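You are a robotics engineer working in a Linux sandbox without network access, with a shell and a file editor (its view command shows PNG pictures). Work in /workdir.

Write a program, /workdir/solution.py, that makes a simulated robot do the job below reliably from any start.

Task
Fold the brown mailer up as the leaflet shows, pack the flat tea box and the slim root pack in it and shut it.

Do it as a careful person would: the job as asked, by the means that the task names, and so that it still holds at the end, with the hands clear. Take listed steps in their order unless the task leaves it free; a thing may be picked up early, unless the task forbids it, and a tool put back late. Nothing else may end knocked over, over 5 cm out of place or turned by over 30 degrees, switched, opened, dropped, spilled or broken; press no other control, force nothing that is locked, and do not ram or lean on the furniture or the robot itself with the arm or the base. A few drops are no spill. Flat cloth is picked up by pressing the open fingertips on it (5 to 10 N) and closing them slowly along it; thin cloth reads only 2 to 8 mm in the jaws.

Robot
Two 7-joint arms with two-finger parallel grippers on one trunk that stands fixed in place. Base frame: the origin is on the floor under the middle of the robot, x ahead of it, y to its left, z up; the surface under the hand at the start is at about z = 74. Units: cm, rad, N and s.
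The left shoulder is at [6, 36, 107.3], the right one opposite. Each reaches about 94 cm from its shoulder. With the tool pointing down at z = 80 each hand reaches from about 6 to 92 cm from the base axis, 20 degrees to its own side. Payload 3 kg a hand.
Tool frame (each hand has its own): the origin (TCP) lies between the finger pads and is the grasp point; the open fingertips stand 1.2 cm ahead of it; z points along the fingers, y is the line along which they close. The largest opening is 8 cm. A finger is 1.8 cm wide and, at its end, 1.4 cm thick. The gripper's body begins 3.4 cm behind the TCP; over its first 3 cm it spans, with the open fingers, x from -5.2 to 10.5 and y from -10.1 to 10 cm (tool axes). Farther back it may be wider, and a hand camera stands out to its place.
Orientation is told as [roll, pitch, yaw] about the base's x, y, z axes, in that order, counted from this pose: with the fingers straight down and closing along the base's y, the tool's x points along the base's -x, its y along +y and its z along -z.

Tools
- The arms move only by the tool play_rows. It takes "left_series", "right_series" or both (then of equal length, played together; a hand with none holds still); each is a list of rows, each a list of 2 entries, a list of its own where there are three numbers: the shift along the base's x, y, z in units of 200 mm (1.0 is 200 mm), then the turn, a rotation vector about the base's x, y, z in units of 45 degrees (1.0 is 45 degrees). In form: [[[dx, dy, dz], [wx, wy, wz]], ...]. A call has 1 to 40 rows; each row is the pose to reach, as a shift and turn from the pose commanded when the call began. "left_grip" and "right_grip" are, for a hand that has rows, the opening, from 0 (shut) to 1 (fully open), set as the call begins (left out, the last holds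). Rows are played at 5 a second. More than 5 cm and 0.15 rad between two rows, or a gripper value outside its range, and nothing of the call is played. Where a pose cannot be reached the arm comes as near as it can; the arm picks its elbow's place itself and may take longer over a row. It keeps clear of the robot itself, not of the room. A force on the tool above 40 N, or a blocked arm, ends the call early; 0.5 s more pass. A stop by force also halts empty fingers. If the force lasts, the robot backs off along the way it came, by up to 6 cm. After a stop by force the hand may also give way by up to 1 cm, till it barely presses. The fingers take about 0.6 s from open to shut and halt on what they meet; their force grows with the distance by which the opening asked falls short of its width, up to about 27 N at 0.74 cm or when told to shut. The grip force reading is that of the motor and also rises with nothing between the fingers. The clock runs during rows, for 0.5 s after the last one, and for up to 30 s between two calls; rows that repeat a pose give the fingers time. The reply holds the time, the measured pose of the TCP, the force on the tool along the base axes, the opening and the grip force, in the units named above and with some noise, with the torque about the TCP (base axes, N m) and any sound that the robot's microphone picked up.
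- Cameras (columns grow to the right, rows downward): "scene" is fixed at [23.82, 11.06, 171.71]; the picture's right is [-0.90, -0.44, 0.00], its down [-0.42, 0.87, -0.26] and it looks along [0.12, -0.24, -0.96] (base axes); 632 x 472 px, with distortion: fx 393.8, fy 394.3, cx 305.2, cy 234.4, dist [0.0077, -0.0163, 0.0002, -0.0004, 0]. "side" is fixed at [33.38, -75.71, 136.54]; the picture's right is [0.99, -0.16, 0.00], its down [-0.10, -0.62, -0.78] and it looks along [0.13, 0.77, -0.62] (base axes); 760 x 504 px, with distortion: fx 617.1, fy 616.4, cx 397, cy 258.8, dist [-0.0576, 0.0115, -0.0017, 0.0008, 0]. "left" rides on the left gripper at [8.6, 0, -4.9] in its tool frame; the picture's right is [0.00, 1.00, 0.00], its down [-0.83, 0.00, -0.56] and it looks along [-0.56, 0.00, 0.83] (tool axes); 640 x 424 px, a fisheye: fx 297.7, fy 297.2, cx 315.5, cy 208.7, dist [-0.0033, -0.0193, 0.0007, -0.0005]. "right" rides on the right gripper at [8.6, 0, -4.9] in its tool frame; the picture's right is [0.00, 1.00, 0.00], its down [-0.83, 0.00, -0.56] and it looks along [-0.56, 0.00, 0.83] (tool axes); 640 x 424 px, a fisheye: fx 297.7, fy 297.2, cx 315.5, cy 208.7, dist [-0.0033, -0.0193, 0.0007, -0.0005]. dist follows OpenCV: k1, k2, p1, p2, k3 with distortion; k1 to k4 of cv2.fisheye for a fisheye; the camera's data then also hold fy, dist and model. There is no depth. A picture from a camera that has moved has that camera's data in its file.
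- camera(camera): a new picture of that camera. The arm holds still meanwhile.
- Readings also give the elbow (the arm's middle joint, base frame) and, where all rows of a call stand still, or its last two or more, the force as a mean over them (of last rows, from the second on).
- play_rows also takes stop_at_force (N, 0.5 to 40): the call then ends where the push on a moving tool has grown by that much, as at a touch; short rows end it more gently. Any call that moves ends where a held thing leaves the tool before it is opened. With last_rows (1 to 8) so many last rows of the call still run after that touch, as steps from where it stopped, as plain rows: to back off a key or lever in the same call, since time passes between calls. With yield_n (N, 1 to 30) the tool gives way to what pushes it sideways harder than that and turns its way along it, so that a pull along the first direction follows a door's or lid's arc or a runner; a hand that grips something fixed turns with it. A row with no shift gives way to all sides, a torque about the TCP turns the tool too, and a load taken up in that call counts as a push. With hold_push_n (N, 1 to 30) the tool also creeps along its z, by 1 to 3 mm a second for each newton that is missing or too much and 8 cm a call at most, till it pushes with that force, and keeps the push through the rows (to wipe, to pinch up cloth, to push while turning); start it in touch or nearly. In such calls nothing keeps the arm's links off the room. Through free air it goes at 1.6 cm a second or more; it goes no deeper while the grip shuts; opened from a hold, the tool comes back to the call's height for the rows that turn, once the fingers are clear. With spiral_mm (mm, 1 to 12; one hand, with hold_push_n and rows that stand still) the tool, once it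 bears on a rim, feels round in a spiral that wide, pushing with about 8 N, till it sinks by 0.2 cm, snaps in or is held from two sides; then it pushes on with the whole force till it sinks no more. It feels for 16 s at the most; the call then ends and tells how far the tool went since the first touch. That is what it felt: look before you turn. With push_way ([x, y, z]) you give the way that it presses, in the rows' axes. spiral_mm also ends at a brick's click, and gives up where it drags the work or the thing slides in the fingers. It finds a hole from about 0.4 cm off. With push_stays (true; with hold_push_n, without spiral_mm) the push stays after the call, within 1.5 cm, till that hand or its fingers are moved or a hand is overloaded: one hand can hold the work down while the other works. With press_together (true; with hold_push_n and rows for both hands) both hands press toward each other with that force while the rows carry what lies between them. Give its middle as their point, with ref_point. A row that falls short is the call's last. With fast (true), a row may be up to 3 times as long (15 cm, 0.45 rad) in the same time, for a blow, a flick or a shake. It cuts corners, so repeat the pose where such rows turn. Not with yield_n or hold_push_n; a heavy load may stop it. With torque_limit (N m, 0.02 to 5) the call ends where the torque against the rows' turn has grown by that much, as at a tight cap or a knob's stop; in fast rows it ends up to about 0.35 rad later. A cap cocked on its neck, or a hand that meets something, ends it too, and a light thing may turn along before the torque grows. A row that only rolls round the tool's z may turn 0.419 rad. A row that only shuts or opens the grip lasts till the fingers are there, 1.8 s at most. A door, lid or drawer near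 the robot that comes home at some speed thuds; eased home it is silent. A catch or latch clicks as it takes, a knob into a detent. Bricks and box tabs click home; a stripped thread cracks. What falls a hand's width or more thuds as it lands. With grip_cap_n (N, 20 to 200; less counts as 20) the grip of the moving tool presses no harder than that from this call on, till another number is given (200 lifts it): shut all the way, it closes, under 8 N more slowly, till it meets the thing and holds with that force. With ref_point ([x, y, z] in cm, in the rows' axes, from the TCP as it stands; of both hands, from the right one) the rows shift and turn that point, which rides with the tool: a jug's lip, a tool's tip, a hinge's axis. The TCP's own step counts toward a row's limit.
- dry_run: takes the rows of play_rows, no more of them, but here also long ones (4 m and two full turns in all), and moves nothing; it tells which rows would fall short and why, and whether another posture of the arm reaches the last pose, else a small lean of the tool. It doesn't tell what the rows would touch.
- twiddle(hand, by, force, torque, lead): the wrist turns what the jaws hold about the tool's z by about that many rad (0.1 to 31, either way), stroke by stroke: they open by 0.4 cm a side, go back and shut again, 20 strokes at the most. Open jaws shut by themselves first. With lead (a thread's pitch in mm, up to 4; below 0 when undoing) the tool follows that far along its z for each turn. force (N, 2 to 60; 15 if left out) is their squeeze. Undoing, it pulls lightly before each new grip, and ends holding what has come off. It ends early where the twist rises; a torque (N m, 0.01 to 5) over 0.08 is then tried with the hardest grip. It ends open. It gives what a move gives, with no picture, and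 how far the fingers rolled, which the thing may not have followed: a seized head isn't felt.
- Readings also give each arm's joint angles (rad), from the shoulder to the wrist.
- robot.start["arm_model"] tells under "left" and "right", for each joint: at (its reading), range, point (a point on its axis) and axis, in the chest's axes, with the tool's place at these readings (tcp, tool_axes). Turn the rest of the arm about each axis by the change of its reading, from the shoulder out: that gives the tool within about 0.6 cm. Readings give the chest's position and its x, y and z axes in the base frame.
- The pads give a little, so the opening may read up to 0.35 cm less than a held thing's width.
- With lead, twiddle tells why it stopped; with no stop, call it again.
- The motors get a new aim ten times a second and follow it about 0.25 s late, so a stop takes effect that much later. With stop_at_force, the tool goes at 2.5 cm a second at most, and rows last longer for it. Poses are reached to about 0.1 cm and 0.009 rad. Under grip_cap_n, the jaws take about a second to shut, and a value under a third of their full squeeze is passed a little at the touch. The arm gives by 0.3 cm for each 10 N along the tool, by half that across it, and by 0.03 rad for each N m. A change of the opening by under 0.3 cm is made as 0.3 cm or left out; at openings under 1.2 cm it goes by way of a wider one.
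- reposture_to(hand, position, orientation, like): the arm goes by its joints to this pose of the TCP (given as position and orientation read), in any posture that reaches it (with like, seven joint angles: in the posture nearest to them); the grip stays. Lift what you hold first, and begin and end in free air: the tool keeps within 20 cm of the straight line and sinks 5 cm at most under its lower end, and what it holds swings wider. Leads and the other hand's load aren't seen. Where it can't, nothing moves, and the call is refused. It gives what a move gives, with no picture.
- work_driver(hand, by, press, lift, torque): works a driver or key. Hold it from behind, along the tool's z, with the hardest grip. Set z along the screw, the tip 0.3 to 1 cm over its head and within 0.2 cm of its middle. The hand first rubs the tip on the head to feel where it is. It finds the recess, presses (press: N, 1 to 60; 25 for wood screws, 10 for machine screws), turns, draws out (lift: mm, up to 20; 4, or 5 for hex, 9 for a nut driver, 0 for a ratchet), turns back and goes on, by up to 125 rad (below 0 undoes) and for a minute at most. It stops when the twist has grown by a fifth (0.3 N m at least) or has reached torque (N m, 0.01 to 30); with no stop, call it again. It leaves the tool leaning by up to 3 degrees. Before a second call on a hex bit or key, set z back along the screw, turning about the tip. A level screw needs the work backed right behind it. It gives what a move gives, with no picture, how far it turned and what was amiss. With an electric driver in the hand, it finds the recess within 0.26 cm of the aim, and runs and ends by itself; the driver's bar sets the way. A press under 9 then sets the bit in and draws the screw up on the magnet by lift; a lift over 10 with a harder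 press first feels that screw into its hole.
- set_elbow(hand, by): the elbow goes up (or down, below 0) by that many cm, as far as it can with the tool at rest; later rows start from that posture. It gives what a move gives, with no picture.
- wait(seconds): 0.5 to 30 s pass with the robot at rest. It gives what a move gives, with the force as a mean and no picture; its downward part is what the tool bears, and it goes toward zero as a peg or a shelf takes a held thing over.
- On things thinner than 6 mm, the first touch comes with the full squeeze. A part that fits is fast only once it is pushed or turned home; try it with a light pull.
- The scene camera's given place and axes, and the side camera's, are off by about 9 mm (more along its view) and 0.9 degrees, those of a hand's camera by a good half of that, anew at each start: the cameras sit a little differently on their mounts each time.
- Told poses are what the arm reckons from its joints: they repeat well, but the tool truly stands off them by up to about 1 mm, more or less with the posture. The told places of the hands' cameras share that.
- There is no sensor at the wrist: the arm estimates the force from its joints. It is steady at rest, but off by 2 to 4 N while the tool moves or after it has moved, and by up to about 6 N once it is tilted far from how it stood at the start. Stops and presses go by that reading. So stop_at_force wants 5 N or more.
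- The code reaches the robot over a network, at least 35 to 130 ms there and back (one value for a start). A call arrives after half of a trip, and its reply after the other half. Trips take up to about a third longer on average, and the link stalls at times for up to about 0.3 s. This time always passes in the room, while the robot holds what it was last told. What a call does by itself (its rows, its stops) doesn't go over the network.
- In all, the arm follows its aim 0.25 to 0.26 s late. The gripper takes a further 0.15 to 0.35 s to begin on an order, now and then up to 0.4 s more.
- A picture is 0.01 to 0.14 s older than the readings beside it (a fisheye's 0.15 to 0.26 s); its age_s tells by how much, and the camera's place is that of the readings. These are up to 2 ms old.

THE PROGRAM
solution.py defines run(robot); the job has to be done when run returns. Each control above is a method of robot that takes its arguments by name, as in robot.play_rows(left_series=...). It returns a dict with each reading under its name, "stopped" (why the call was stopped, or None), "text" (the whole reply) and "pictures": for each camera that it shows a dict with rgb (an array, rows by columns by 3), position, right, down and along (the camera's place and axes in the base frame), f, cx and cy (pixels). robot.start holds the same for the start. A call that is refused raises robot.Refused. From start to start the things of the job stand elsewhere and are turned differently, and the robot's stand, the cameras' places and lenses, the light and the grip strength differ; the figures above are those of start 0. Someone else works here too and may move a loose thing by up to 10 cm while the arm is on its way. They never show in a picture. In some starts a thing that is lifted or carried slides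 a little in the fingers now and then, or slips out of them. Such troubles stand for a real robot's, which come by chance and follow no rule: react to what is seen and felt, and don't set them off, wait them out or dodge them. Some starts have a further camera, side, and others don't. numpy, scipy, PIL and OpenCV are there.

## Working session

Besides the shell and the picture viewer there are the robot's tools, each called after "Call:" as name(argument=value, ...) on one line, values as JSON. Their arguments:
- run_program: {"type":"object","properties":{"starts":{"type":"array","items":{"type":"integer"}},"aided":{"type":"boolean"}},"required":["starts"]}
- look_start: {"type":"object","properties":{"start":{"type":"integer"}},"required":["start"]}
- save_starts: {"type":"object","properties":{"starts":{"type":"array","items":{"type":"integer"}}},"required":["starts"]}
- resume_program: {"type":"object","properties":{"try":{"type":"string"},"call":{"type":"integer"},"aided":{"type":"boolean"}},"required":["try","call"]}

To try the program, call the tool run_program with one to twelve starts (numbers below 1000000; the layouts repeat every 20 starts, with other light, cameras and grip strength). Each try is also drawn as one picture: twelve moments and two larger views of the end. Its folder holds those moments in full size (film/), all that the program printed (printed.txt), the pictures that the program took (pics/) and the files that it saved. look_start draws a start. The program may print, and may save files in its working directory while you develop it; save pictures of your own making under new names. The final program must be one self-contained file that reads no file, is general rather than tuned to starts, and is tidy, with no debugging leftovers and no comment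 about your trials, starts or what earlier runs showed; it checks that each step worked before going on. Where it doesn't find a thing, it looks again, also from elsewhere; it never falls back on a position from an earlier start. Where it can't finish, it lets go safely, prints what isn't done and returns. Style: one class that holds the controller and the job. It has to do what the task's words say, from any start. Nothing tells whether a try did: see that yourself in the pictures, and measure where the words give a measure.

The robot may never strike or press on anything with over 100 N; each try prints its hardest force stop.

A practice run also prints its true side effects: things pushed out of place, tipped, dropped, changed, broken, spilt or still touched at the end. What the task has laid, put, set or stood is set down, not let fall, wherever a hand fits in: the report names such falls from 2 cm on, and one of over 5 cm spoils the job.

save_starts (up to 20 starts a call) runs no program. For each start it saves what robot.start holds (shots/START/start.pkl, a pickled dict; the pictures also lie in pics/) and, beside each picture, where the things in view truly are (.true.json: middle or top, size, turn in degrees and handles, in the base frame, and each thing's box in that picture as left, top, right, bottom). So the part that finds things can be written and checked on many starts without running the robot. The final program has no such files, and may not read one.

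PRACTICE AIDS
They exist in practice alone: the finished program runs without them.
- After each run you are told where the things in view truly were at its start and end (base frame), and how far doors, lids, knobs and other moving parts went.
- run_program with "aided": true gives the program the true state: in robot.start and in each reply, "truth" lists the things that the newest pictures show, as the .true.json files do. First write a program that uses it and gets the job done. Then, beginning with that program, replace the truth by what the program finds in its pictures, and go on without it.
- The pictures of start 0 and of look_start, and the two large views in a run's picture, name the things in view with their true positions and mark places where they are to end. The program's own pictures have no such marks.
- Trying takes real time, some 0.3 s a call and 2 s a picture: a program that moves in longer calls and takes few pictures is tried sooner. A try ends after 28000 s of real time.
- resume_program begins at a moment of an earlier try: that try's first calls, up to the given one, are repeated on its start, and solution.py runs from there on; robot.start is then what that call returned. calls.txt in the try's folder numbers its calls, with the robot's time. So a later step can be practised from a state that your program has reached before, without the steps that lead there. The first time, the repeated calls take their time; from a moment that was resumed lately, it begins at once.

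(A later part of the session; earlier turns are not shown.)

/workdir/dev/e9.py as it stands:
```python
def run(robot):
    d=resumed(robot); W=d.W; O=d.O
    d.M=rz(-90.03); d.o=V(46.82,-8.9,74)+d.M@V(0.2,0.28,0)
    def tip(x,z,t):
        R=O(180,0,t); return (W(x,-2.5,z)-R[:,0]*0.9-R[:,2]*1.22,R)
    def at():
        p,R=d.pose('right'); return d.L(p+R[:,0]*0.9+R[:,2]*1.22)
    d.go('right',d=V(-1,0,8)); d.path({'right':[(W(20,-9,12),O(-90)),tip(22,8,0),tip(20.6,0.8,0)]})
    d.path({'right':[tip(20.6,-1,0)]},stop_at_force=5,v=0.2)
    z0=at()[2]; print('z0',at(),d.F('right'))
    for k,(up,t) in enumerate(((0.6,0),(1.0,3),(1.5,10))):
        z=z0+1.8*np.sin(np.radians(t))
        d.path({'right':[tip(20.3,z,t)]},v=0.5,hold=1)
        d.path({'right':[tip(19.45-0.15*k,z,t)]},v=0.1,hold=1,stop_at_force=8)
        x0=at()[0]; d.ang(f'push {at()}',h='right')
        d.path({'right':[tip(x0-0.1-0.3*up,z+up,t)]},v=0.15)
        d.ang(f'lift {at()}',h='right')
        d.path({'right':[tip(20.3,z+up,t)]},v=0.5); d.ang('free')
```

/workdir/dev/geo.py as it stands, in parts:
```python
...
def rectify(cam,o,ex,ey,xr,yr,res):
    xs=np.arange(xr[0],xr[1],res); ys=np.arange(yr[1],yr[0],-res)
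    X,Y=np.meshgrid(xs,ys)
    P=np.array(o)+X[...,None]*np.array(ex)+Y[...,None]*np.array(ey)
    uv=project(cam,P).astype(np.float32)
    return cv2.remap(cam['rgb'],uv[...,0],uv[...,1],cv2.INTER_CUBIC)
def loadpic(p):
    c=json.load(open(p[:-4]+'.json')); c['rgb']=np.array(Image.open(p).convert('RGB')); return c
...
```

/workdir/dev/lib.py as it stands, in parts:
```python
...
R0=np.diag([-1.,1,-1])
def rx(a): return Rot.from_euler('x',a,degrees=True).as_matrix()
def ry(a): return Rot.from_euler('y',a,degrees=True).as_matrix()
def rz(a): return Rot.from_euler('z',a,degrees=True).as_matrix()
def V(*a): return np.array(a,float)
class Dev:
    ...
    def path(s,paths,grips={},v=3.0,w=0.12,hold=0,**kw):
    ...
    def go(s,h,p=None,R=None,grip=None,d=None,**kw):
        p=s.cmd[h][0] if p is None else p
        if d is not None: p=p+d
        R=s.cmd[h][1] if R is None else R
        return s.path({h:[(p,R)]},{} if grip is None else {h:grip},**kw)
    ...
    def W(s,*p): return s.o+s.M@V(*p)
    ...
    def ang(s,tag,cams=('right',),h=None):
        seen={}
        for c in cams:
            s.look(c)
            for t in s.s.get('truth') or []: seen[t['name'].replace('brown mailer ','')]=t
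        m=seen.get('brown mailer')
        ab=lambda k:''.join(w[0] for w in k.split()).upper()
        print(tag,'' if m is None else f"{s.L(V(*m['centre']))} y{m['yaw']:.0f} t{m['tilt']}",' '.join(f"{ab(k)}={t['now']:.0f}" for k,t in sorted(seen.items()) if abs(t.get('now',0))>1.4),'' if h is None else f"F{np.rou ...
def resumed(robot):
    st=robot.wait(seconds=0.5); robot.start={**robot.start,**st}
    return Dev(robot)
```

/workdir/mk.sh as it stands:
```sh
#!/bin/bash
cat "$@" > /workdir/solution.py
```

Call:
resume_program(try="016_start5", call=20, aided=true)

```text
start 5: the program ran to its end; ended at 76 s after 25 calls; force stops 0; side effects: parcel is still touched; picture: runs/020_start5/film.png
truly, at the start (base frame, cm): brown mailer middle [53.1, -9.5, 74.1], turned -103.0 degrees; flat tea box middle [56.3, -37.3, 74.8], turned 169.0 degrees; brown mailer inside top [53.5, -9.6, 74.3], turned -103.0 degrees; slim root pack middle [55.3, 18.7, 74.8], turned -57.0 degrees; brown mailer left inner wall middle [56.9, 7.0, 74.1], turned to -0.0 degrees (shut 90.0, open 0.0); brown mailer left wall top middle [56.2, 4.0, 74.1], turned to -0.0 degrees (shut 90.0, open 0.0); brown mailer right inner wall middle [49.2, -26.1, 74.1], turned to -0.0 degrees (shut 90.0, open 0.0); brown mailer right wall top middle [49.9, -23.1, 74.1], turned to -0.0 degrees (shut 90.0, open 0.0); brown mailer right outer wall middle [50.7, -20.0, 74.1], turned to -0.0 degrees (shut 90.0, open 0.0); brown mailer left outer wall middle [55.5, 0.9, 74.1], turned to -0.0 degrees (shut 90.0, open 0.0); brown mailer right back ear middle [58.1, -20.4, 74.1], turned to 0.0 degrees (shut 90.0, open 0.0); brown mailer left front ear middle [48.1, 1.4, 74.1],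 turned to -0.0 degrees (shut 90.0, open 0.0); brown mailer left back ear middle [62.4, -1.9, 74.1], turned to 0.0 degrees (shut 90.0, open 0.0); brown mailer right front ear middle [43.8, -17.1, 74.1], turned to -0.0 degrees (shut 90.0, open 0.0); brown mailer right lid wing middle [65.5, -21.4, 74.1], turned to 0.0 degrees (shut 90.0, open 0.0); brown mailer left lid wing middle [69.5, -4.3, 74.1], turned to 0.0 degrees (shut 90.0, open 0.0)
truly, at the end (base frame, cm): brown mailer middle [47.1, -9.1, 74.1], turned -90.0 degrees; flat tea box middle [56.3, -37.3, 74.8], turned 169.0 degrees; brown mailer inside top [47.5, -9.1, 74.3], turned -90.0 degrees; slim root pack middle [55.3, 18.7, 74.8], turned -57.0 degrees; brown mailer back wall middle [54.6, -9.1, 74.2], turned to 0.1 degrees (shut 90.0, open 0.0); brown mailer right inner wall middle [47.1, -26.1, 74.2], turned to 0.3 degrees (shut 90.0, open 0.0); brown mailer front wall middle [41.9, -9.1, 76.9], turned to 79.2 degrees (shut 90.0, open 0.0); brown mailer right wall top middle [47.1, -23.0, 74.2], turned to 0.5 degrees (shut 90.0, open 0.0); brown mailer right back ear middle [54.5, -18.5, 74.2], turned to 0.0 degrees (shut 90.0, open 0.0); brown mailer left back ear middle [54.4, 0.4, 74.2], turned to 0.0 degrees (shut 90.0, open 0.0); brown mailer right outer wall middle [47.1, -19.8, 74.2], turned to 0.2 degrees (shut 90.0, open 0.0); brown mailer left outer wall middle [47.1, 1.6, 74.2], turned to 0.0 degrees (shut 90.0, open 0.0); brown mailer right front ear middle [41.9, -18.6, 76.8], turned to -1.3 degrees (shut 90.0, open 0.0); brown mailer left front ear middle [41.9, 0.4, 76.8], turned to -1.3 degrees (shut 90.0, open 0.0); brown mailer lid middle [61.9, -9.0, 74.2], turned to -0.0 degrees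 (shut 90.0, open 0.0); brown mailer left wall top middle [47.1, 4.8, 74.2], turned to 0.1 degrees (shut 90.0, open 0.0)
truly, parts that move: brown mailer left inner wall turns from 90 (shut) to 0 (open) degrees: -0 at the start, -0 to -0 on the way, -0 at the end; brown mailer left wall top turns from 90 (shut) to 0 (open) degrees: -0 at the start, -0 to 0.1 on the way, 0.1 at the end; brown mailer right inner wall turns from 90 (shut) to 0 (open) degrees: -0 at the start, -0 to 0.3 on the way, 0.3 at the end; brown mailer right wall top turns from 90 (shut) to 0 (open) degrees: -0 at the start, -0 to 0.5 on the way, 0.5 at the end; brown mailer right outer wall turns from 90 (shut) to 0 (open) degrees: -0 at the start, -0 to 2.4 on the way, 0.2 at the end; brown mailer left outer wall turns from 90 (shut) to 0 (open) degrees: -0 at the start, -0 to -0 on the way, 0 at the end; brown mailer right back ear turns from 90 (shut) to 0 (open) degrees: 0 at the start, 0 to 0 on the way, 0 at the end; brown mailer left front ear turns from 90 (shut) to 0 (open) degrees: -0 at the start, -1.3 to -0 on the way, -1.3 at the end
z0 [20.61 -2.5   0.02] [ 0.5 -0.4  0.3]
push [19.72 -2.54  0.02] [-0.   0.   0.1] y-90 t0 FW=79 F[ 6. -0.  2.]
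lift [19.68 -2.53  0.58] [-0.   0.   0.1] y-90 t0 FW=79 ROW=2 F[ 7. -2.  1.]
free [-0.   0.   0.1] y-90 t0 FW=79 
push [19.69 -2.6   0.13] [-0.   0.   0.1] y-90 t0 FW=79 F[ 1. -0.  1.]
lift [19.26 -2.48  1.1 ] [-0.   0.   0.1] y-90 t0 FW=79 F[ 1. -1.  1.]
free [-0.   0.   0.1] y-90 t0 FW=79 
push [19.66 -2.42  0.34] [-0.   0.   0.1] y-90 t0 FW=79 F[1. 1. 0.]
lift [19.1  -2.51  1.79] [-0.   0.   0.1] y-90 t0 FW=79 F[0. 1. 1.]
free [-0.   0.   0.1] y-90 t0 FW=79
```

```bash
cd /workdir && python3 - <<'E'
s=open('dev/e9.py').read()
i=s.index("    for k,(up,t)")
s=s[:i]+"""    d.path({'right':[tip(20.1,z0,0)]},v=0.5,hold=1)
    d.path({'right':[tip(19.35,z0,0)]},v=0.15,hold=1); d.ang(f'push {at()}',h='right')
    arc=lambda u,t=0: tip(19.35-u*u/11,z0+u,t)
    for a,b in ((0,0.6),(0.6,1.2),(1.2,2)):
        d.path({'right':[arc(u) for u in np.linspace(a,b,5)[1:]]}); d.ang(f'lift {at()}',h='right')
    d.path({'right':[tip(19-0.03*t,2+0.01*t,t) for t in (6,12,18,24,30,36)]}); d.ang(f'tilt {at()}',h='right')
"""
open('dev/e9.py','w').write(s)
E
./mk.sh dev/lib.py dev/e9.py
```

```text
(no output)
```

Call:
resume_program(try="016_start5", call=20, aided=true)

```text
start 5: the program ran to its end; ended at 62 s after 15 calls; force stops 0; side effects: parcel is still touched; picture: runs/021_start5/film.png
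truly, at the start (base frame, cm): brown mailer middle [53.1, -9.5, 74.1], turned -103.0 degrees; flat tea box middle [56.3, -37.3, 74.8], turned 169.0 degrees; brown mailer inside top [53.5, -9.6, 74.3], turned -103.0 degrees; slim root pack middle [55.3, 18.7, 74.8], turned -57.0 degrees; brown mailer left inner wall middle [56.9, 7.0, 74.1], turned to -0.0 degrees (shut 90.0, open 0.0); brown mailer left wall top middle [56.2, 4.0, 74.1], turned to -0.0 degrees (shut 90.0, open 0.0); brown mailer right inner wall middle [49.2, -26.1, 74.1], turned to -0.0 degrees (shut 90.0, open 0.0); brown mailer right wall top middle [49.9, -23.1, 74.1], turned to -0.0 degrees (shut 90.0, open 0.0); brown mailer right outer wall middle [50.7, -20.0, 74.1], turned to -0.0 degrees (shut 90.0, open 0.0); brown mailer left outer wall middle [55.5, 0.9, 74.1], turned to -0.0 degrees (shut 90.0, open 0.0); brown mailer right back ear middle [58.1, -20.4, 74.1], turned to 0.0 degrees (shut 90.0, open 0.0); brown mailer left front ear middle [48.1, 1.4, 74.1], turned to -0.0 degrees (shut 90.0, open 0.0); brown mailer left back ear middle [62.4, -1.9, 74.1], turned to 0.0 degrees (shut 90.0, open 0.0); brown mailer right front ear middle [43.8, -17.1, 74.1], turned to -0.0 degrees (shut 90.0, open 0.0); brown mailer right lid wing middle [65.5, -21.4, 74.1], turned to 0.0 degrees (shut 90.0, open 0.0); brown mailer left lid wing middle [69.5, -4.3, 74.1], turned to 0.0 degrees (shut 90.0, open 0.0)
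truly, at the end (base frame, cm): brown mailer middle [47.1, -9.1, 74.1], turned -90.0 degrees; flat tea box middle [56.3, -37.3, 74.8], turned 169.0 degrees; brown mailer inside top [47.5, -9.1, 74.3], turned -90.0 degrees; slim root pack middle [55.3, 18.7, 74.8], turned -57.0 degrees; brown mailer right inner wall middle [47.1, -26.0, 74.3], turned to 1.3 degrees (shut 90.0, open 0.0); brown mailer back wall middle [54.6, -9.0, 74.2], turned to 0.1 degrees (shut 90.0, open 0.0); brown mailer right wall top middle [47.1, -22.9, 74.2], turned to 1.2 degrees (shut 90.0, open 0.0); brown mailer front wall middle [41.9, -9.1, 76.9], turned to 79.2 degrees (shut 90.0, open 0.0); brown mailer right outer wall middle [47.1, -19.8, 74.2], turned to 0.1 degrees (shut 90.0, open 0.0); brown mailer right front ear middle [41.9, -18.6, 76.8], turned to -1.3 degrees (shut 90.0, open 0.0); brown mailer right back ear middle [54.4, -18.5, 74.2], turned to 0.0 degrees (shut 90.0, open 0.0); brown mailer left back ear middle [54.4, 0.5, 74.2], turned to 0.0 degrees (shut 90.0, open 0.0); brown mailer left outer wall middle [47.1, 1.6, 74.2], turned to 0.0 degrees (shut 90.0, open 0.0); brown mailer left front ear middle [41.9, 0.4, 76.8], turned to -1.3 degrees (shut 90.0, open 0.0); brown mailer lid middle [61.9, -9.0, 74.2], turned to -0.0 degrees (shut 90.0, open 0.0); brown mailer left wall top middle [47.1, 4.8, 74.2], turned to 0.1 degrees (shut 90.0, open 0.0)
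truly, parts that move: brown mailer left inner wall turns from 90 (shut) to 0 (open) degrees: -0 at the start, -0 to -0 on the way, -0 at the end; brown mailer left wall top turns from 90 (shut) to 0 (open) degrees: -0 at the start, -0 to 0.1 on the way, 0.1 at the end; brown mailer right inner wall turns from 90 (shut) to 0 (open) degrees: -0 at the start, -0 to 1.3 on the way, 1.3 at the end; brown mailer right wall top turns from 90 (shut) to 0 (open) degrees: -0 at the start, -0 to 1.2 on the way, 1.2 at the end; brown mailer right outer wall turns from 90 (shut) to 0 (open) degrees: -0 at the start, -0 to 2.5 on the way, 0.1 at the end; brown mailer left outer wall turns from 90 (shut) to 0 (open) degrees: -0 at the start, -0 to -0 on the way, 0 at the end; brown mailer right back ear turns from 90 (shut) to 0 (open) degrees: 0 at the start, 0 to 0 on the way, 0 at the end; brown mailer left front ear turns from 90 (shut) to 0 (open) degrees: -0 at the start, -1.3 to -0 on the way, -1.3 at the end
z0 [20.6  -2.55  0.02] [ 0.6 -0.2  0.9]
push [19.68 -2.52  0.01] [-0.   0.   0.1] y-90 t0 FW=79 F[10.  0.  1.]
lift [19.65 -2.53  0.53] [-0.   0.   0.1] y-90 t0 FW=79 ROW=2 F[11. -1.  1.]
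lift [19.18 -2.54  1.19] [-0.1  0.   0.1] y-90 t0 FW=79 F[-0. -1.  0.]
lift [18.99 -2.48  2.  ] [-0.   0.   0.1] y-90 t0 FW=79 F[-1.  0. -1.]
tilt [17.93 -2.5   2.36] [-0.   0.   0.1] y-90 t0 FW=79 F[-0. -0.  2.]
```

```bash
cd /workdir
ls runs/016_start16/pics; python3 - <<'E'
from PIL import Image
import glob
f=sorted(glob.glob('/workdir/runs/016_start16/pics/*left.png'))[-2:]
a=[Image.open(x) for x in f]
im=Image.new('RGB',(1280,424)); im.paste(a[0],(0,0)); im.paste(a[1],(640,0)); im.save('/workdir/v/a.png')
E
grep -A3 pose runs/016_start16/printed.txt | cut -c1-120
```

```text
000_left.json
000_left.png
000_right.json
000_right.png
000_scene.json
000_scene.png
000_side.json
000_side.png
010_left.json
010_left.png
011_right.json
011_right.png
019_right.json
019_right.png
023_right.json
023_right.png
025_right.json
025_right.png
031_right.json
031_right.png
033_right.json
033_right.png
039_right.json
039_right.png
041_right.json
041_right.png
047_right.json
047_right.png
049_right.json
049_right.png
057_left.json
057_left.png
059_left.json
059_left.png
pose (array([ 44.9 , -13.63,  92.89]), array([[-1.  , -0.  ,  0.03],
       [-0.  ,  1.  ,  0.02],
       [-0.03,  0.02, -1.  ]]))
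pose (array([ 44.99, -13.92,  91.97]), array([[ 0., -1., -0.],
       [-1., -0.,  0.],
       [-0.,  0., -1.]]))
45 h 1.47 down in tool [-0.7   0.    0.71] [-0.482, 0.794, 0.675, 2.154, 0.848, 0.435, 0.803]
```

View /workdir/v/a.png

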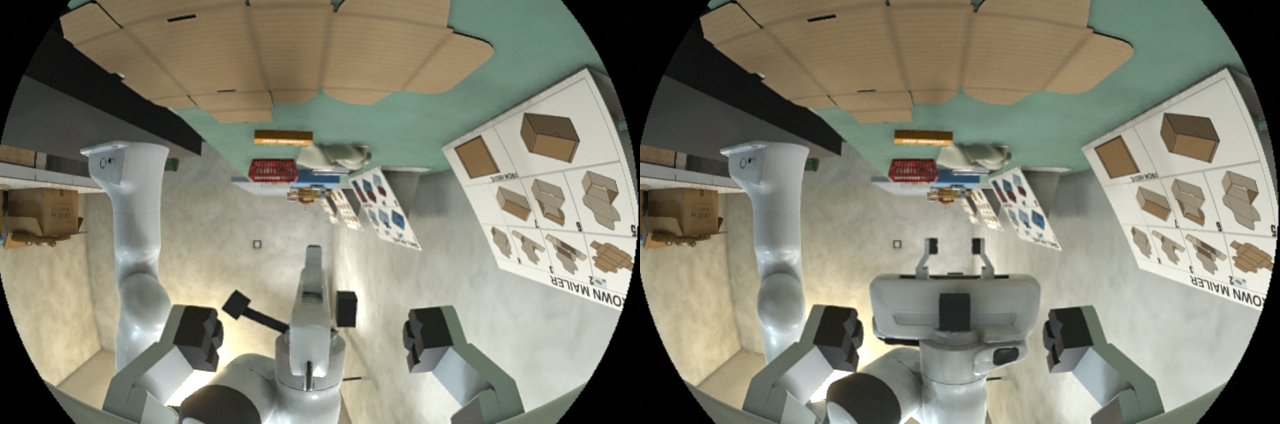

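```bash
cd /workdir && python3 - <<'E'
import sys; sys.path.insert(0,'dev')
from geo import *
c=loadpic('runs/016_start16/pics/057_left.json'[:-5]+'.png'); c2=loadpic('runs/016_start16/pics/059_left.png')
R=np.array([[-1,0,.03],[0,1,.02],[-.03,.02,-1]])
a=rectify(c,[44.9,-13.63,92.89],R[:,0],-R[:,2],(-12,12),(-3,21),0.04)
b=rectify(c2,[44.99,-13.92,91.97],[-1,0,0],[0,0,1],(-12,12),(-3,21),0.04)
im=np.hstack([a,b]).copy()
for k in range(2):
  for x in range(-12,12,2):
    for z in range(-2,21,2): cv2.circle(im,(int((x+12)*25)+600*k,int((21-z)*25)),2 if x*z==0 else 1,(255,0,0),-1)
Image.fromarray(im).save('v/a.png')
E
```

```text
(no output)
```

View /workdir/v/a.png

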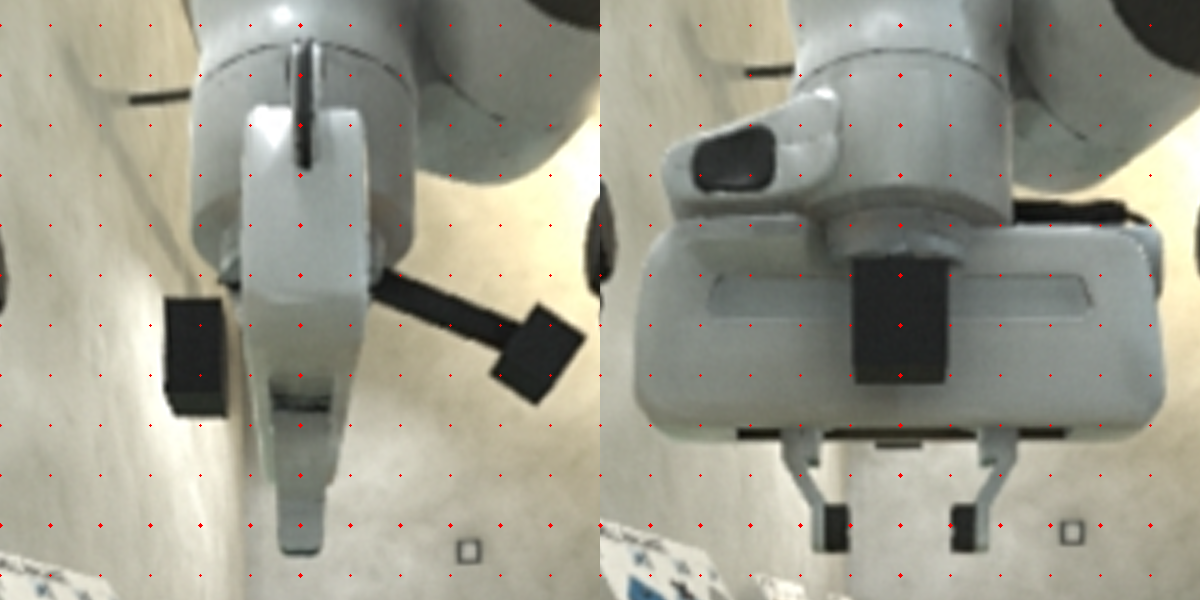

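```bash
cd /workdir && python3 - <<'E'
import sys; sys.path.insert(0,'dev')
from geo import *
import glob
f=sorted(glob.glob('runs/016_start5/pics/*left.png'))[1]; print(f)
c=loadpic(f); a=np.radians(-90.03); ex=[np.cos(a),np.sin(a),0]; ey=[-np.sin(a),np.cos(a),0]
im=rectify(c,[46.82,-8.9,74.3],ex,ey,(-22,10),(-12,26),0.05).copy()
for x in range(-22,10,2):
    for z in range(-12,26,2): cv2.circle(im,(int((x+22)*20),int((26-z)*20)),2 if x*z==0 else 1,(255,0,0),-1)
Image.fromarray(im).save('v/a.png')
E
```

```text
runs/016_start5/pics/010_left.png
```

View /workdir/v/a.png

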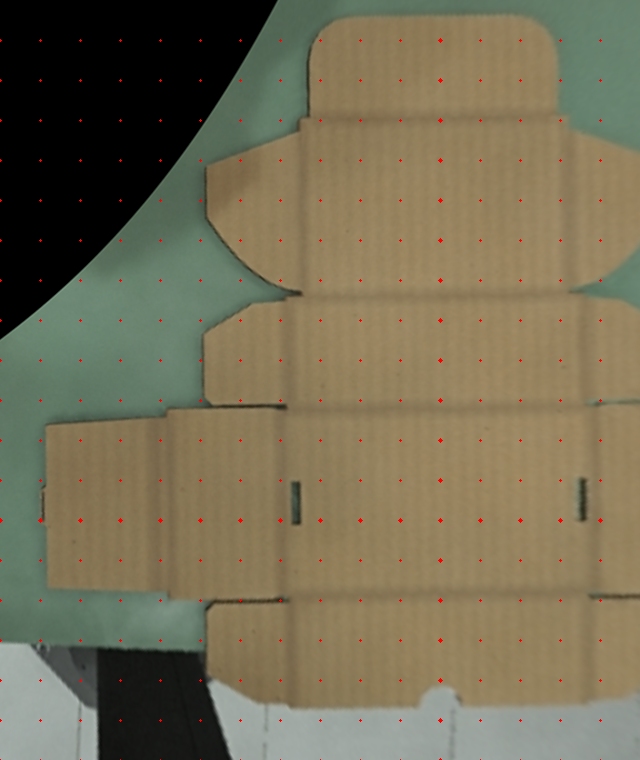

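```bash
cd /workdir && cat > dev/model.py <<'E'
import numpy as np, cv2
from scipy.spatial.transform import Rotation as Rot
from lib import rx,ry,rz,V,R0
EAR=[(0,.3),(4.0,.3),(4.3,.7),(4.3,4.0),(1.9,5.45),(0,5.45)]
WING=[(0,.1),(1.3,.5),(3,1.8),(4.8,4.0),(4.8,6.5),(0,8.35)]
def panels(a):
    """a: dict of angles f,b,l,t, and per side (R,L): fe,be,o,p,i,w. returns name->(origin,u(out),v(along),outline)"""
    g=lambda k:np.radians(a.get(k,0)); X,Y,Z=np.eye(3); P={}
    rect=lambda L,w,w2=None:[(0,-w),(L,-(w2 or w)),(L,w2 or w),(0,w)]
    def turn(u,n,t): return u*np.cos(t)+n*np.sin(t),n*np.cos(t)-u*np.sin(t)
    P['floor']=(V(0,-4.66,.15),Y,X,rect(9.32,7.84))
    uf,nf=turn(-Y,Z,g('f')); of=V(0,-4.66,.15); P['FW']=(of,uf,X,rect(5.68,7.48))
    ub,nb=turn(Y,Z,g('b')); ob=V(0,4.66,.15); P['BW']=(ob,ub,X,rect(5.68,7.48))
    ul,nl=turn(ub,nb,g('l')); ol=ob+5.68*ub; P['lid']=(ol,ul,X,rect(8.97,6.7))
    ut,nt=turn(ul,nl,g('t')); P['tuck']=(ol+8.97*ul,ut,X,[(0,-6.3),(3.8,-6.3),(5,-5),(5,5),(3.8,6.3),(0,6.3)])
    for s,k in ((1,'R'),(-1,'L')):
        P['fe'+k]=(of+s*7.48*X,turn(s*X,nf,g('fe'+k))[0],uf,EAR)
        P['be'+k]=(ob+s*7.48*X,turn(s*X,nb,g('be'+k))[0],ub,EAR)
        P['w'+k]=(ol+s*6.7*X,turn(s*X,nl,g('w'+k))[0],ul,WING)
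        o,u,n=V(s*7.84,0,.15),s*X,Z
        for q,L,w,w2 in (('o',5.69,4.8,4.8),('p',.69,4.4,4.4),('i',5.58,4.4,4.1)):
            u,n=turn(u,n,g(q+k)); P[q+k]=(o,u,Y,rect(L,w,w2)); o=o+L*u
    return P
def samples(p,step=0.3):
    o,u,v,ol=p; ol=np.array(ol,float); pts=[]
    for a,b in zip(ol,np.roll(ol,-1,0)): pts+=list(np.linspace(a,b,int(np.linalg.norm(b-a)/step)+2))
    for x in np.arange(0,ol[:,0].max(),.4):
        for y in np.arange(ol[:,1].min(),ol[:,1].max(),.4):
            if cv2.pointPolygonTest(ol.astype(np.float32),(x,y),False)>0: pts.append((x,y))
    pts=np.array(pts); return o+pts[:,:1]*u+pts[:,1:]*v
def boxes(g):
    B={}
    for s,k in ((1,'+'),(-1,'-')):
        y=lambda a,b:sorted((s*(g/2+a),s*(g/2+b)))
        B['tip'+k]=((-.9,.9),y(0,1.4),(-.8,1.22)); B['sh'+k]=((-1,1),y(1.0,2.0),(-2,-.8)); B['rt'+k]=((-1.05,1.05),y(1.2,2.6),(-3.4,-2))
    B['palm']=((-1.9,1.9),(-9,9),(-4.3,-3.4)); B['body']=((-2.1,2.1),(-10.1,10.1),(-12,-4.2)); B['flange']=((-3.15,3.15),(-3.15,3.15),(-11,-8))
    B['box']=((-5.2,-2),(-1.8,1.8),(-9.2,-4.5)); B['cam']=((7.6,10.2),(-1.8,1.8),(-8.5,-4.9)); B['cam2']=((9,11.2),(-1.8,1.8),(-8.5,-6.3)); B['brk']=((3,8),(-.7,.7),(-10,-7.3))
    B['wrist']=((-4.2,4.2),(-4.2,4.2),(-29,-11))
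    return {k:np.array(v,float) for k,v in B.items()}
def sdf(b,q):
    d=np.abs(q-b.mean(1))-(b[:,1]-b[:,0])/2
    return np.linalg.norm(np.maximum(d,0),axis=1)+np.minimum(d.max(1),0)
def bpts(b,step=1.0):
    ax=[np.linspace(lo,hi,int((hi-lo)/step)+2) for lo,hi in b]; G=np.stack(np.meshgrid(*ax,indexing='ij'),-1)
    m=np.ones(G.shape[:3],bool); m[1:-1,1:-1,1:-1]=False; return G[m]
def check(tag,a,hands,T=None,lim=0.4,ignore=()):
    """hands: name->(p,R,g) in the box frame"""
    S={k:samples(p) for k,p in panels(a).items()}
    if T is not None: S={k:T(v) for k,v in S.items()}
    out=[]
    for h,(p,R,g) in hands.items():
        B=boxes(g); low=min(((bpts(b,50)@R.T+p)[:,2].min(),k) for k,b in B.items())
        out.append(f'{h}:low {low[0]:.1f}{low[1]}')
        for n,s in S.items():
            q=(s-p)@R; d=min((sdf(b,q).min()-.15,k) for k,b in B.items() if not (h+n in ignore and k[:3]=='tip'))
            if d[0]<lim: out.append(f'{h}.{d[1]}~{n} {d[0]:.1f}')
    if len(hands)==2:
        (p,R,g),(p2,R2,g2)=hands.values()
        d=min((sdf(b2,(bpts(b)@R.T+p-p2)@R2).min(),k,k2) for k,b in boxes(g).items() for k2,b2 in boxes(g2).items())
        out.append(f'| gap {d[0]:.1f} {d[1]}/{d[2]}')
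    print(tag,' '.join(out))
def O(cam,tx=0,ty=0): return rx(tx)@ry(ty)@rz(cam+180)@R0
E
cat > dev/chain.py <<'E'
def chain(al,lift,f,b,l,t,lr=0,ll=0,rf=3.8,rt=3.2,xr=2,xl=-2):
    e=lambda a:V(0,np.cos(np.radians(a)),np.sin(np.radians(a)))
    hf=V(0,-4.66,.15+lift) if al>=0 else V(0,4.66,.15+lift)-9.32*e(al)
    ht=hf+9.32*e(al)+5.68*e(al+b)+8.97*e(al+b+l)
    pf,pt=180-f+al,al+b+l+t
    o=lambda cam,tx,ty:rx(tx)@ry(ty)@rz(cam+180)@R0
    return (hf+rf*e(pf)+V(xr,0,0),o(0,pf-90,lr)),(ht+rt*e(pt)+V(xl,0,0),o(180,pt-90,ll)),hf
E
cat > dev/c1.py <<'E'
from model import *
exec(open('dev/chain.py').read())
for w in [(26,3,77,0,0,0,0,0),(0,0,65,0,0,66,0,0),(0,0,60,0,0,110,10,-20),(-65,0,45,65,0,62,20,-35),(0,0,60,42,0,50,20,-35),(0,0,60,22,0,55,20,-35),(0,0,60,25,-35,80,20,-35),(0,0,60,50,-70,140,20,-35),(0,0,60,90,-75,70,20,-35),(0,0,60,140,-95,50,20,-35),(0,0,60,140,-95,50,10,-25)]:
    r,l,hf=chain(*w); T=lambda v:(v-V(0,-4.66,.15))@rx(w[0]).T+hf
    check(w,dict(zip('fblt',w[2:6])),{'R':(*r,.3),'L':(*l,.3)},T,ignore=('RFW','Ltuck'))
E
python3 dev/c1.py
```

```text
(26, 3, 77, 0, 0, 0, 0, 0) R:low 3.0body L:low 7.8body | gap 19.9 body/tip-
(0, 0, 65, 0, 0, 66, 0, 0) R:low 1.8tip+ L:low 1.3tip+ | gap 12.0 body/body
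(0, 0, 60, 0, 0, 110, 10, -20) R:low 1.5tip+ L:low 1.3tip- | gap 6.9 body/body
(-65, 0, 45, 65, 0, 62, 20, -35) R:low 10.3tip- L:low 0.2body L.palm~tuck 0.1 | gap 4.5 body/body
(0, 0, 60, 42, 0, 50, 20, -35) R:low 1.1palm L:low 11.3cam L.palm~tuck 0.1 | gap 8.3 body/body
(0, 0, 60, 22, 0, 55, 20, -35) R:low 1.1palm L:low 6.6cam L.palm~tuck 0.1 | gap 11.5 body/body
(0, 0, 60, 25, -35, 80, 20, -35) R:low 1.1palm L:low 1.7cam L.palm~tuck 0.1 | gap 12.7 body/body
(0, 0, 60, 50, -70, 140, 20, -35) R:low 1.1palm L:low 1.1body L.body~BW -1.2 L.body~lid -1.1 L.palm~tuck 0.1 L.body~beL 0.2 L.body~wL -0.5 | gap 8.7 body/wrist
(0, 0, 60, 90, -75, 70, 20, -35) R:low 1.1palm L:low 9.4cam L.palm~tuck 0.1 | gap 7.3 body/body
(0, 0, 60, 140, -95, 50, 20, -35) R:low 1.1palm L:low 11.3cam L.palm~tuck 0.1 | gap 5.1 body/palm
(0, 0, 60, 140, -95, 50, 10, -25) R:low 1.5tip+ L:low 11.7tip- L.palm~tuck 0.4 | gap 3.2 body/palm
```

```bash
cd /workdir && cat > dev/e10.py <<'E'
def run(robot):
    d=resumed(robot); W=d.W; O=d.O
    d.M=rz(-90.03); d.o=V(46.82,-8.9,74)+d.M@V(0.2,0.28,0)
    def C(*w,**k):
        r,l,_=chain(*w,rt=3.6,**k); return (W(*r[0]),d.M@r[1]),(W(*l[0]),d.M@l[1])
    back=lambda q,s:(q[0]-s*q[1][:,2],q[1])
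    d.path({'left':[(W(0,6,14),O(90,-20)),(V(50,25,100),R0)],'right':[(W(3,-10,12),O(-90,20)),(W(5,-8,14),O(-90))]},{'left':8})
    r,_=C(0,0,79,0,0,0)
    d.path({'right':[back(r,8),r]},{'right':4}); d.go('right',grip=0,hold=4)
    d.path({'right':[C(0,3,79,0,0,0)[0]]}); d.ang('lifted',('scene',))
    d.M=np.eye(3); d.o=V(48.5,-17,74)
    r,l=C(26,3,75,0,0,0)
    d.path({'right':[C(8,3,75,0,0,0)[0],r]})
    d.path({'left':[back(l,6)]}); d.ang('offer',('scene','left')); print(d.L(V(*d.T['tuck flap']['centre'])),d.L(l[0]+1.1*l[1][:,2]))
    d.path({'left':[l]}); d.go('left',grip=0,hold=4)
    def to(*ws,wait=0):
        nonlocal last
        P=[]
        for w in ws:
            n=int(np.abs(V(*w)-V(*last)).max()/6)+1
            P+=[C(*x) for x in np.linspace(last,w,n+1)[1:]]; last=w
        d.path({'right':[p[0] for p in P],'left':[p[1] for p in P]},hold=2)
        if wait: d.s={**d.s,**robot.wait(seconds=wait)}
        d.ang(last[:6],('scene',),h='left')
    last=(26,3,75,0,0,0,0,0)
    to((12,0,72,0,0,30,0,0),(0,0,65,0,0,70,0,0),(0,0,60,0,0,110,10,-20))
    to((0,0,60,0,0,70,15,-25),(-65,0,45,65,0,66,25,-30),wait=2)
    to((0,0,60,42,0,50,15,-25))
    to((0,0,60,22,0,55,10,-20))
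    to((0,0,60,25,-35,80,10,-15))
    to((0,0,60,50,-70,135,10,-10),wait=3)
    to((0,0,60,90,-75,70,20,-35))
    to((0,0,60,140,-95,50,20,-35),wait=5)
    to((0,0,70,82,-55,70,0,0))
E
./mk.sh dev/lib.py dev/chain.py dev/e10.py
```

```text
(no output)
```

Call:
resume_program(try="016_start5", call=20, aided=true)

```text
start 5: the program ran to its end; ended at 101 s after 34 calls; force stops 0; side effects: parcel front is still touched; picture: runs/022_start5/film.png
truly, at the start (base frame, cm): brown mailer middle [53.1, -9.5, 74.1], turned -103.0 degrees; flat tea box middle [56.3, -37.3, 74.8], turned 169.0 degrees; brown mailer inside top [53.5, -9.6, 74.3], turned -103.0 degrees; slim root pack middle [55.3, 18.7, 74.8], turned -57.0 degrees; brown mailer left inner wall middle [56.9, 7.0, 74.1], turned to -0.0 degrees (shut 90.0, open 0.0); brown mailer left wall top middle [56.2, 4.0, 74.1], turned to -0.0 degrees (shut 90.0, open 0.0); brown mailer right inner wall middle [49.2, -26.1, 74.1], turned to -0.0 degrees (shut 90.0, open 0.0); brown mailer right wall top middle [49.9, -23.1, 74.1], turned to -0.0 degrees (shut 90.0, open 0.0); brown mailer right outer wall middle [50.7, -20.0, 74.1], turned to -0.0 degrees (shut 90.0, open 0.0); brown mailer left outer wall middle [55.5, 0.9, 74.1], turned to -0.0 degrees (shut 90.0, open 0.0); brown mailer right back ear middle [58.1, -20.4, 74.1], turned to 0.0 degrees (shut 90.0, open 0.0); brown mailer left front ear middle [48.1, 1.4, 74.1], turned to -0.0 degrees (shut 90.0, open 0.0); brown mailer left back ear middle [62.4, -1.9, 74.1], turned to 0.0 degrees (shut 90.0, open 0.0); brown mailer right front ear middle [43.8, -17.1, 74.1], turned to -0.0 degrees (shut 90.0, open 0.0); brown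 mailer right lid wing middle [65.5, -21.4, 74.1], turned to 0.0 degrees (shut 90.0, open 0.0); brown mailer left lid wing middle [69.5, -4.3, 74.1], turned to 0.0 degrees (shut 90.0, open 0.0)
truly, at the end (base frame, cm): brown mailer middle [48.7, -17.1, 74.3], turned 0.0 degrees; flat tea box middle [56.3, -37.3, 74.8], turned 169.0 degrees; brown mailer inside top [48.7, -16.7, 74.5], turned 0.0 degrees; slim root pack middle [55.3, 18.7, 74.8], turned -57.0 degrees; brown mailer front wall middle [48.7, -23.1, 76.8], turned to 61.0 degrees (shut 90.0, open 0.0); brown mailer right front ear middle [58.1, -23.1, 76.8], turned to -0.7 degrees (shut 90.0, open 0.0); brown mailer right outer wall middle [59.4, -17.1, 74.5], turned to 0.9 degrees (shut 90.0, open 0.0); brown mailer left front ear middle [39.2, -23.1, 76.5], turned to -1.3 degrees (shut 90.0, open 0.0); brown mailer back wall middle [48.7, -9.6, 74.3], turned to 0.0 degrees (shut 90.0, open 0.0); brown mailer right wall top middle [62.6, -17.1, 74.6], turned to 1.3 degrees (shut 90.0, open 0.0); brown mailer left outer wall middle [38.0, -17.1, 74.2], turned to 0.0 degrees (shut 90.0, open 0.0); brown mailer lid middle [48.7, -2.2, 74.3], turned to 0.7 degrees (shut 90.0, open 0.0); brown mailer left back ear middle [39.2, -9.7, 74.2], turned to 0.2 degrees (shut 90.0, open 0.0); brown mailer left lid wing middle [40.0, -2.3, 74.2], turned to -0.1 degrees (shut 90.0, open 0.0); brown mailer right back ear middle [58.2, -9.8, 74.5], turned to 1.4 degrees (shut 90.0, open 0.0); brown mailer right inner wall middle [65.7, -17.1, 74.8], turned to 1.3 degrees (shut 90.0, open 0.0)
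truly, parts that move: brown mailer left inner wall turns from 90 (shut) to 0 (open) degrees: -0 at the start, -0 to -0 on the way, -0 at the end; brown mailer left wall top turns from 90 (shut) to 0 (open) degrees: -0 at the start, -0 to 0.1 on the way, 0.1 at the end; brown mailer right inner wall turns from 90 (shut) to 0 (open) degrees: -0 at the start, -0 to 1.3 on the way, 1.3 at the end; brown mailer right wall top turns from 90 (shut) to 0 (open) degrees: -0 at the start, -0 to 1.3 on the way, 1.3 at the end; brown mailer right outer wall turns from 90 (shut) to 0 (open) degrees: -0 at the start, -0 to 3.3 on the way, 0.9 at the end; brown mailer left outer wall turns from 90 (shut) to 0 (open) degrees: -0 at the start, -0 to -0 on the way, 0 at the end; brown mailer right back ear turns from 90 (shut) to 0 (open) degrees: 0 at the start, 0 to 1.9 on the way, 1.4 at the end; brown mailer left front ear turns from 90 (shut) to 0 (open) degrees: -0 at the start, -1.3 to -0 on the way, -1.3 at the end
   >> 49.2 ['left hand out of reach, approached as far as the arm can: row 22 (row 22: joint 2, 7 at its end (1 is at the s']
   short left 4.23
lifted [-0.1 -0.3  2.7] y-90 t6 FW=73 
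   >> 61.1 ['left hand out of reach, approached as far as the arm can: row 1 (row 1: joint 2, 7 at its end (1 is at the sho']
   short left 5.56
offer [0.  0.  3.5] y0 t4 FW=54 
[ 0.1 21.7  5.3] [-2.   19.13 14.75]
   >> 62.2 ['left hand out of reach, approached as far as the arm can: row 1 (row 1: joint 2, 7 at its end (1 is at the sho']
   short left 10.27
   >> 65.2 ['left hand out of reach, approached as far as the arm can: row 1 (row 1: joint 2, 7 at its end (1 is at the sho']
   short right 2.32
(0, 0, 60, 0, 0, 110) [0.  0.  3.4] y0 t4 FW=53 F[ 0.  1. -0.]
   short left 16.72
(-65, 0, 45, 65, 0, 66) [-0.9  4.6  7.7] y-4 t23 BW=2 FW=89 F[-0.  2. -1.]
   >> 79.4 ['left hand out of reach, approached as far as the arm can: row 23 (row 23: joint 6 at its end (1 is at the shou']
(0, 0, 60, 42, 0, 50) [-0.5 -0.2  0.7] y4 t4 FW=60 RBE=2 ROW=3 F[-0.  0. -0.]
(0, 0, 60, 22, 0, 55) [ 0.  -0.2  0.3] y1 t1 FW=60 F[ 2.  1. -0.]
(0, 0, 60, 25, -35, 80) [ 0.  -0.1  0.3] y0 t1 FW=60 F[-1.  2. -0.]
   >> 86.8 ['left hand out of reach, approached as far as the arm can: row 6 (row 6: joint 5, 6 at its end (1 is at the sho']
   short left 2.87
(0, 0, 60, 50, -70, 135) [ 0.  -0.1  0.3] y0 t1 FW=60 F[ 0.  1. -0.]
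   >> 91.4 ['left hand out of reach, approached as far as the arm can: row 1 (row 1: joint 5, 6 at its end (1 is at the sho']
   short left 8.47
(0, 0, 60, 90, -75, 70) [ 0.  -0.1  0.3] y0 t1 FW=60 F[1. 0. 0.]
   >> 94.1 ['left hand out of reach, approached as far as the arm can: row 10 (row 10: joint 5, 6 at its end (1 is at the s']
   short left 2.56
(0, 0, 60, 140, -95, 50) [ 0.  -0.2  0.3] y0 t1 FW=60 F[ 1.  1. -0.]
   >> 100.7 ['left hand out of reach, approached as far as the arm can: row 1 (row 1: joint 5, 6 at its end (1 is at the sho']
   short left 4.12
(0, 0, 70, 82, -55, 70) [ 0.2 -0.1  0.3] y0 t1 FW=61 F[ 0.  1. -0.]
```

```bash
cd /workdir && cat > dev/kin.py <<'E'
import numpy as np, pickle
from scipy.spatial.transform import Rotation as Rot
from lib import rx,ry,rz,V,R0
S=pickle.load(open('/workdir/shots/5/start.pkl','rb'))
def rod(a,t):
    K=np.array([[0,-a[2],a[1]],[a[2],0,-a[0]],[-a[1],a[0],0]]); return np.eye(3)+np.sin(t)*K+(1-np.cos(t))*K@K
class Arm:
    def __init__(s,h):
        m=S['arm_model'][h]; J=m['joints']; c=V(*S['chest position'])
        s.q0=V(*[j['at'] for j in J]); s.lo,s.hi=np.array([j['range'] for j in J]).T
        s.pt=np.array([j['point'] for j in J])+c; s.ax=np.array([j['axis'] for j in J],float); s.ax/=np.linalg.norm(s.ax,axis=1)[:,None]
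        s.tcp=V(*m['tcp'])+c; s.R=np.array(m['tool_axes']).T
    def fk(s,q):
        R=np.eye(3); t=np.zeros(3); P=[];A=[]
        for p,a,d in zip(s.pt,s.ax,q-s.q0):
            P.append(R@p+t); A.append(R@a); E=rod(a,d); t=t+R@(p-E@p); R=R@E
        return R@s.tcp+t,R@s.R,np.array(P),np.array(A)
    def ik(s,q,p,R,gain=0.05,it=12):
        for i in range(it):
            x,X,P,A=s.fk(q); e=np.r_[(p-x)/30,Rot.from_matrix(R@X.T).as_rotvec()]
            J=np.r_[np.cross(A,x-P).T/30,A.T]; Ji=J.T@np.linalg.inv(J@J.T+1e-3*np.eye(6))
            g=np.exp(-(q-s.lo)/.3)-np.exp(-(s.hi-q)/.3)
            dq=Ji@e+(np.eye(7)-Ji@J)@g*gain*(i<it-3)
            q=np.clip(q+dq*min(1,.3/np.abs(dq).max()),s.lo,s.hi)
        x,X,P,A=s.fk(q); return q,np.linalg.norm(p-x)+30*Rot.from_matrix(R@X.T).magnitude()
    def margin(s,q): return np.minimum(q-s.lo,s.hi-q)
E
cat > dev/k1.py <<'E'
from kin import *
print({k:(v if k!='joints' else v[0]) for k,v in S['arm_model']['left'].items()})
a=Arm('left'); a.lo[6]=-20; a.hi[6]=20
for P in ((36,0),(44,-15),(44,0),(44,15),(52,-15),(52,0),(52,15),(60,0)):
    q=a.q0; p=V(*P,78); x=a.fk(q)[0]
    for u in np.linspace(0,1,8): q,e=a.ik(q,x+(p-x)*u,R0)
    out=[]
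    for d in range(0,360,30):
        k=q
        for t in range(5,91,5):
            k,e=a.ik(k,p,rz(d)@ry(t)@rz(-d)@R0)
            if e>0.2 or a.margin(k).min()<0.05: break
        out.append(t-5)
    print(P,out)
E
python3 dev/k1.py
```

```text
{'at': [0.34976, 0.13526, 0.09041, 2.06577, -0.01501, 0.94073, 0.44785], 'range': [[-2.86234, 2.86234], [-1.72788, 1.72788], [-2.86234, 2.86234], [0.10472, 3.03687], [-2.86234, 2.86234], [-0.57596, 3.12414], [-3.64774, 2.07694]], 'point': [[6.0, 36.0, 0.0], [6.0, 36.0, 0.0], [10.0, 34.54, 31.31], [17.39, 31.05, 30.2], [49.8, 15.61, 14.26], [49.8, 15.61, 14.26], [57.73, 11.79, 3.56]], 'axis': [[0.0, 0.0, -1.0], [0.3427, 0.9394, 0.0], [-0.1266, 0.0462, -0.9909], [0.4254, 0.9049, -0.0122], [-0.7284, 0.3503, 0.5888], [0.4334, 0.9012, 0.0], [-0.0004, 0.0002, 1.0]], 'slides': [False, False, False, False, False, False, False], 'tcp': [57.74, 11.79, -6.44], 'tool_axes': [[-1.0, 0.0003, -0.0004], [0.0004, 1.0, -0.0002], [0.0004, -0.0002, -1.0]]}Traceback (most recent call last):
  File "/workdir/dev/k1.py", line 3, in <module>
    a=Arm('left'); a.lo[6]=-20; a.hi[6]=20
  File "/workdir/dev/kin.py", line 9, in __init__
    m=S['arm_model'][h]; J=m['joints']; c=V(*S['chest position'])
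                           ~^^^^^^^^^^
KeyError: 'joints'
```

```bash
cd /workdir && python3 - <<'E'
s=open('dev/kin.py').read()
s=s.replace("J=m['joints']; ","").replace("V(*[j['at'] for j in J])","V(*m['at'])").replace("[j['range'] for j in J]","m['range']").replace("[j['point'] for j in J]","m['point']").replace("[j['axis'] for j in J]","m['axis']")
open('dev/kin.py','w').write(s)
E
sed -i '2d' dev/k1.py; python3 dev/k1.py
```

```text
(36, 0) [85, 85, 85, 75, 25, 30, 85, 85, 85, 85, 85, 85]
(44, -15) [65, 85, 85, 70, 40, 50, 85, 85, 85, 50, 40, 45]
(44, 0) [85, 85, 85, 70, 30, 30, 70, 85, 85, 85, 75, 75]
(44, 15) [85, 85, 85, 85, 30, 25, 30, 85, 85, 85, 85, 85]
(52, -15) [40, 80, 85, 70, 45, 50, 85, 85, 70, 35, 30, 30]
(52, 0) [70, 85, 85, 75, 40, 35, 70, 85, 85, 85, 60, 55]
(52, 15) [85, 85, 85, 85, 55, 30, 35, 85, 85, 85, 85, 80]
(60, 0) [45, 70, 85, 85, 55, 40, 65, 85, 85, 60, 40, 40]
```

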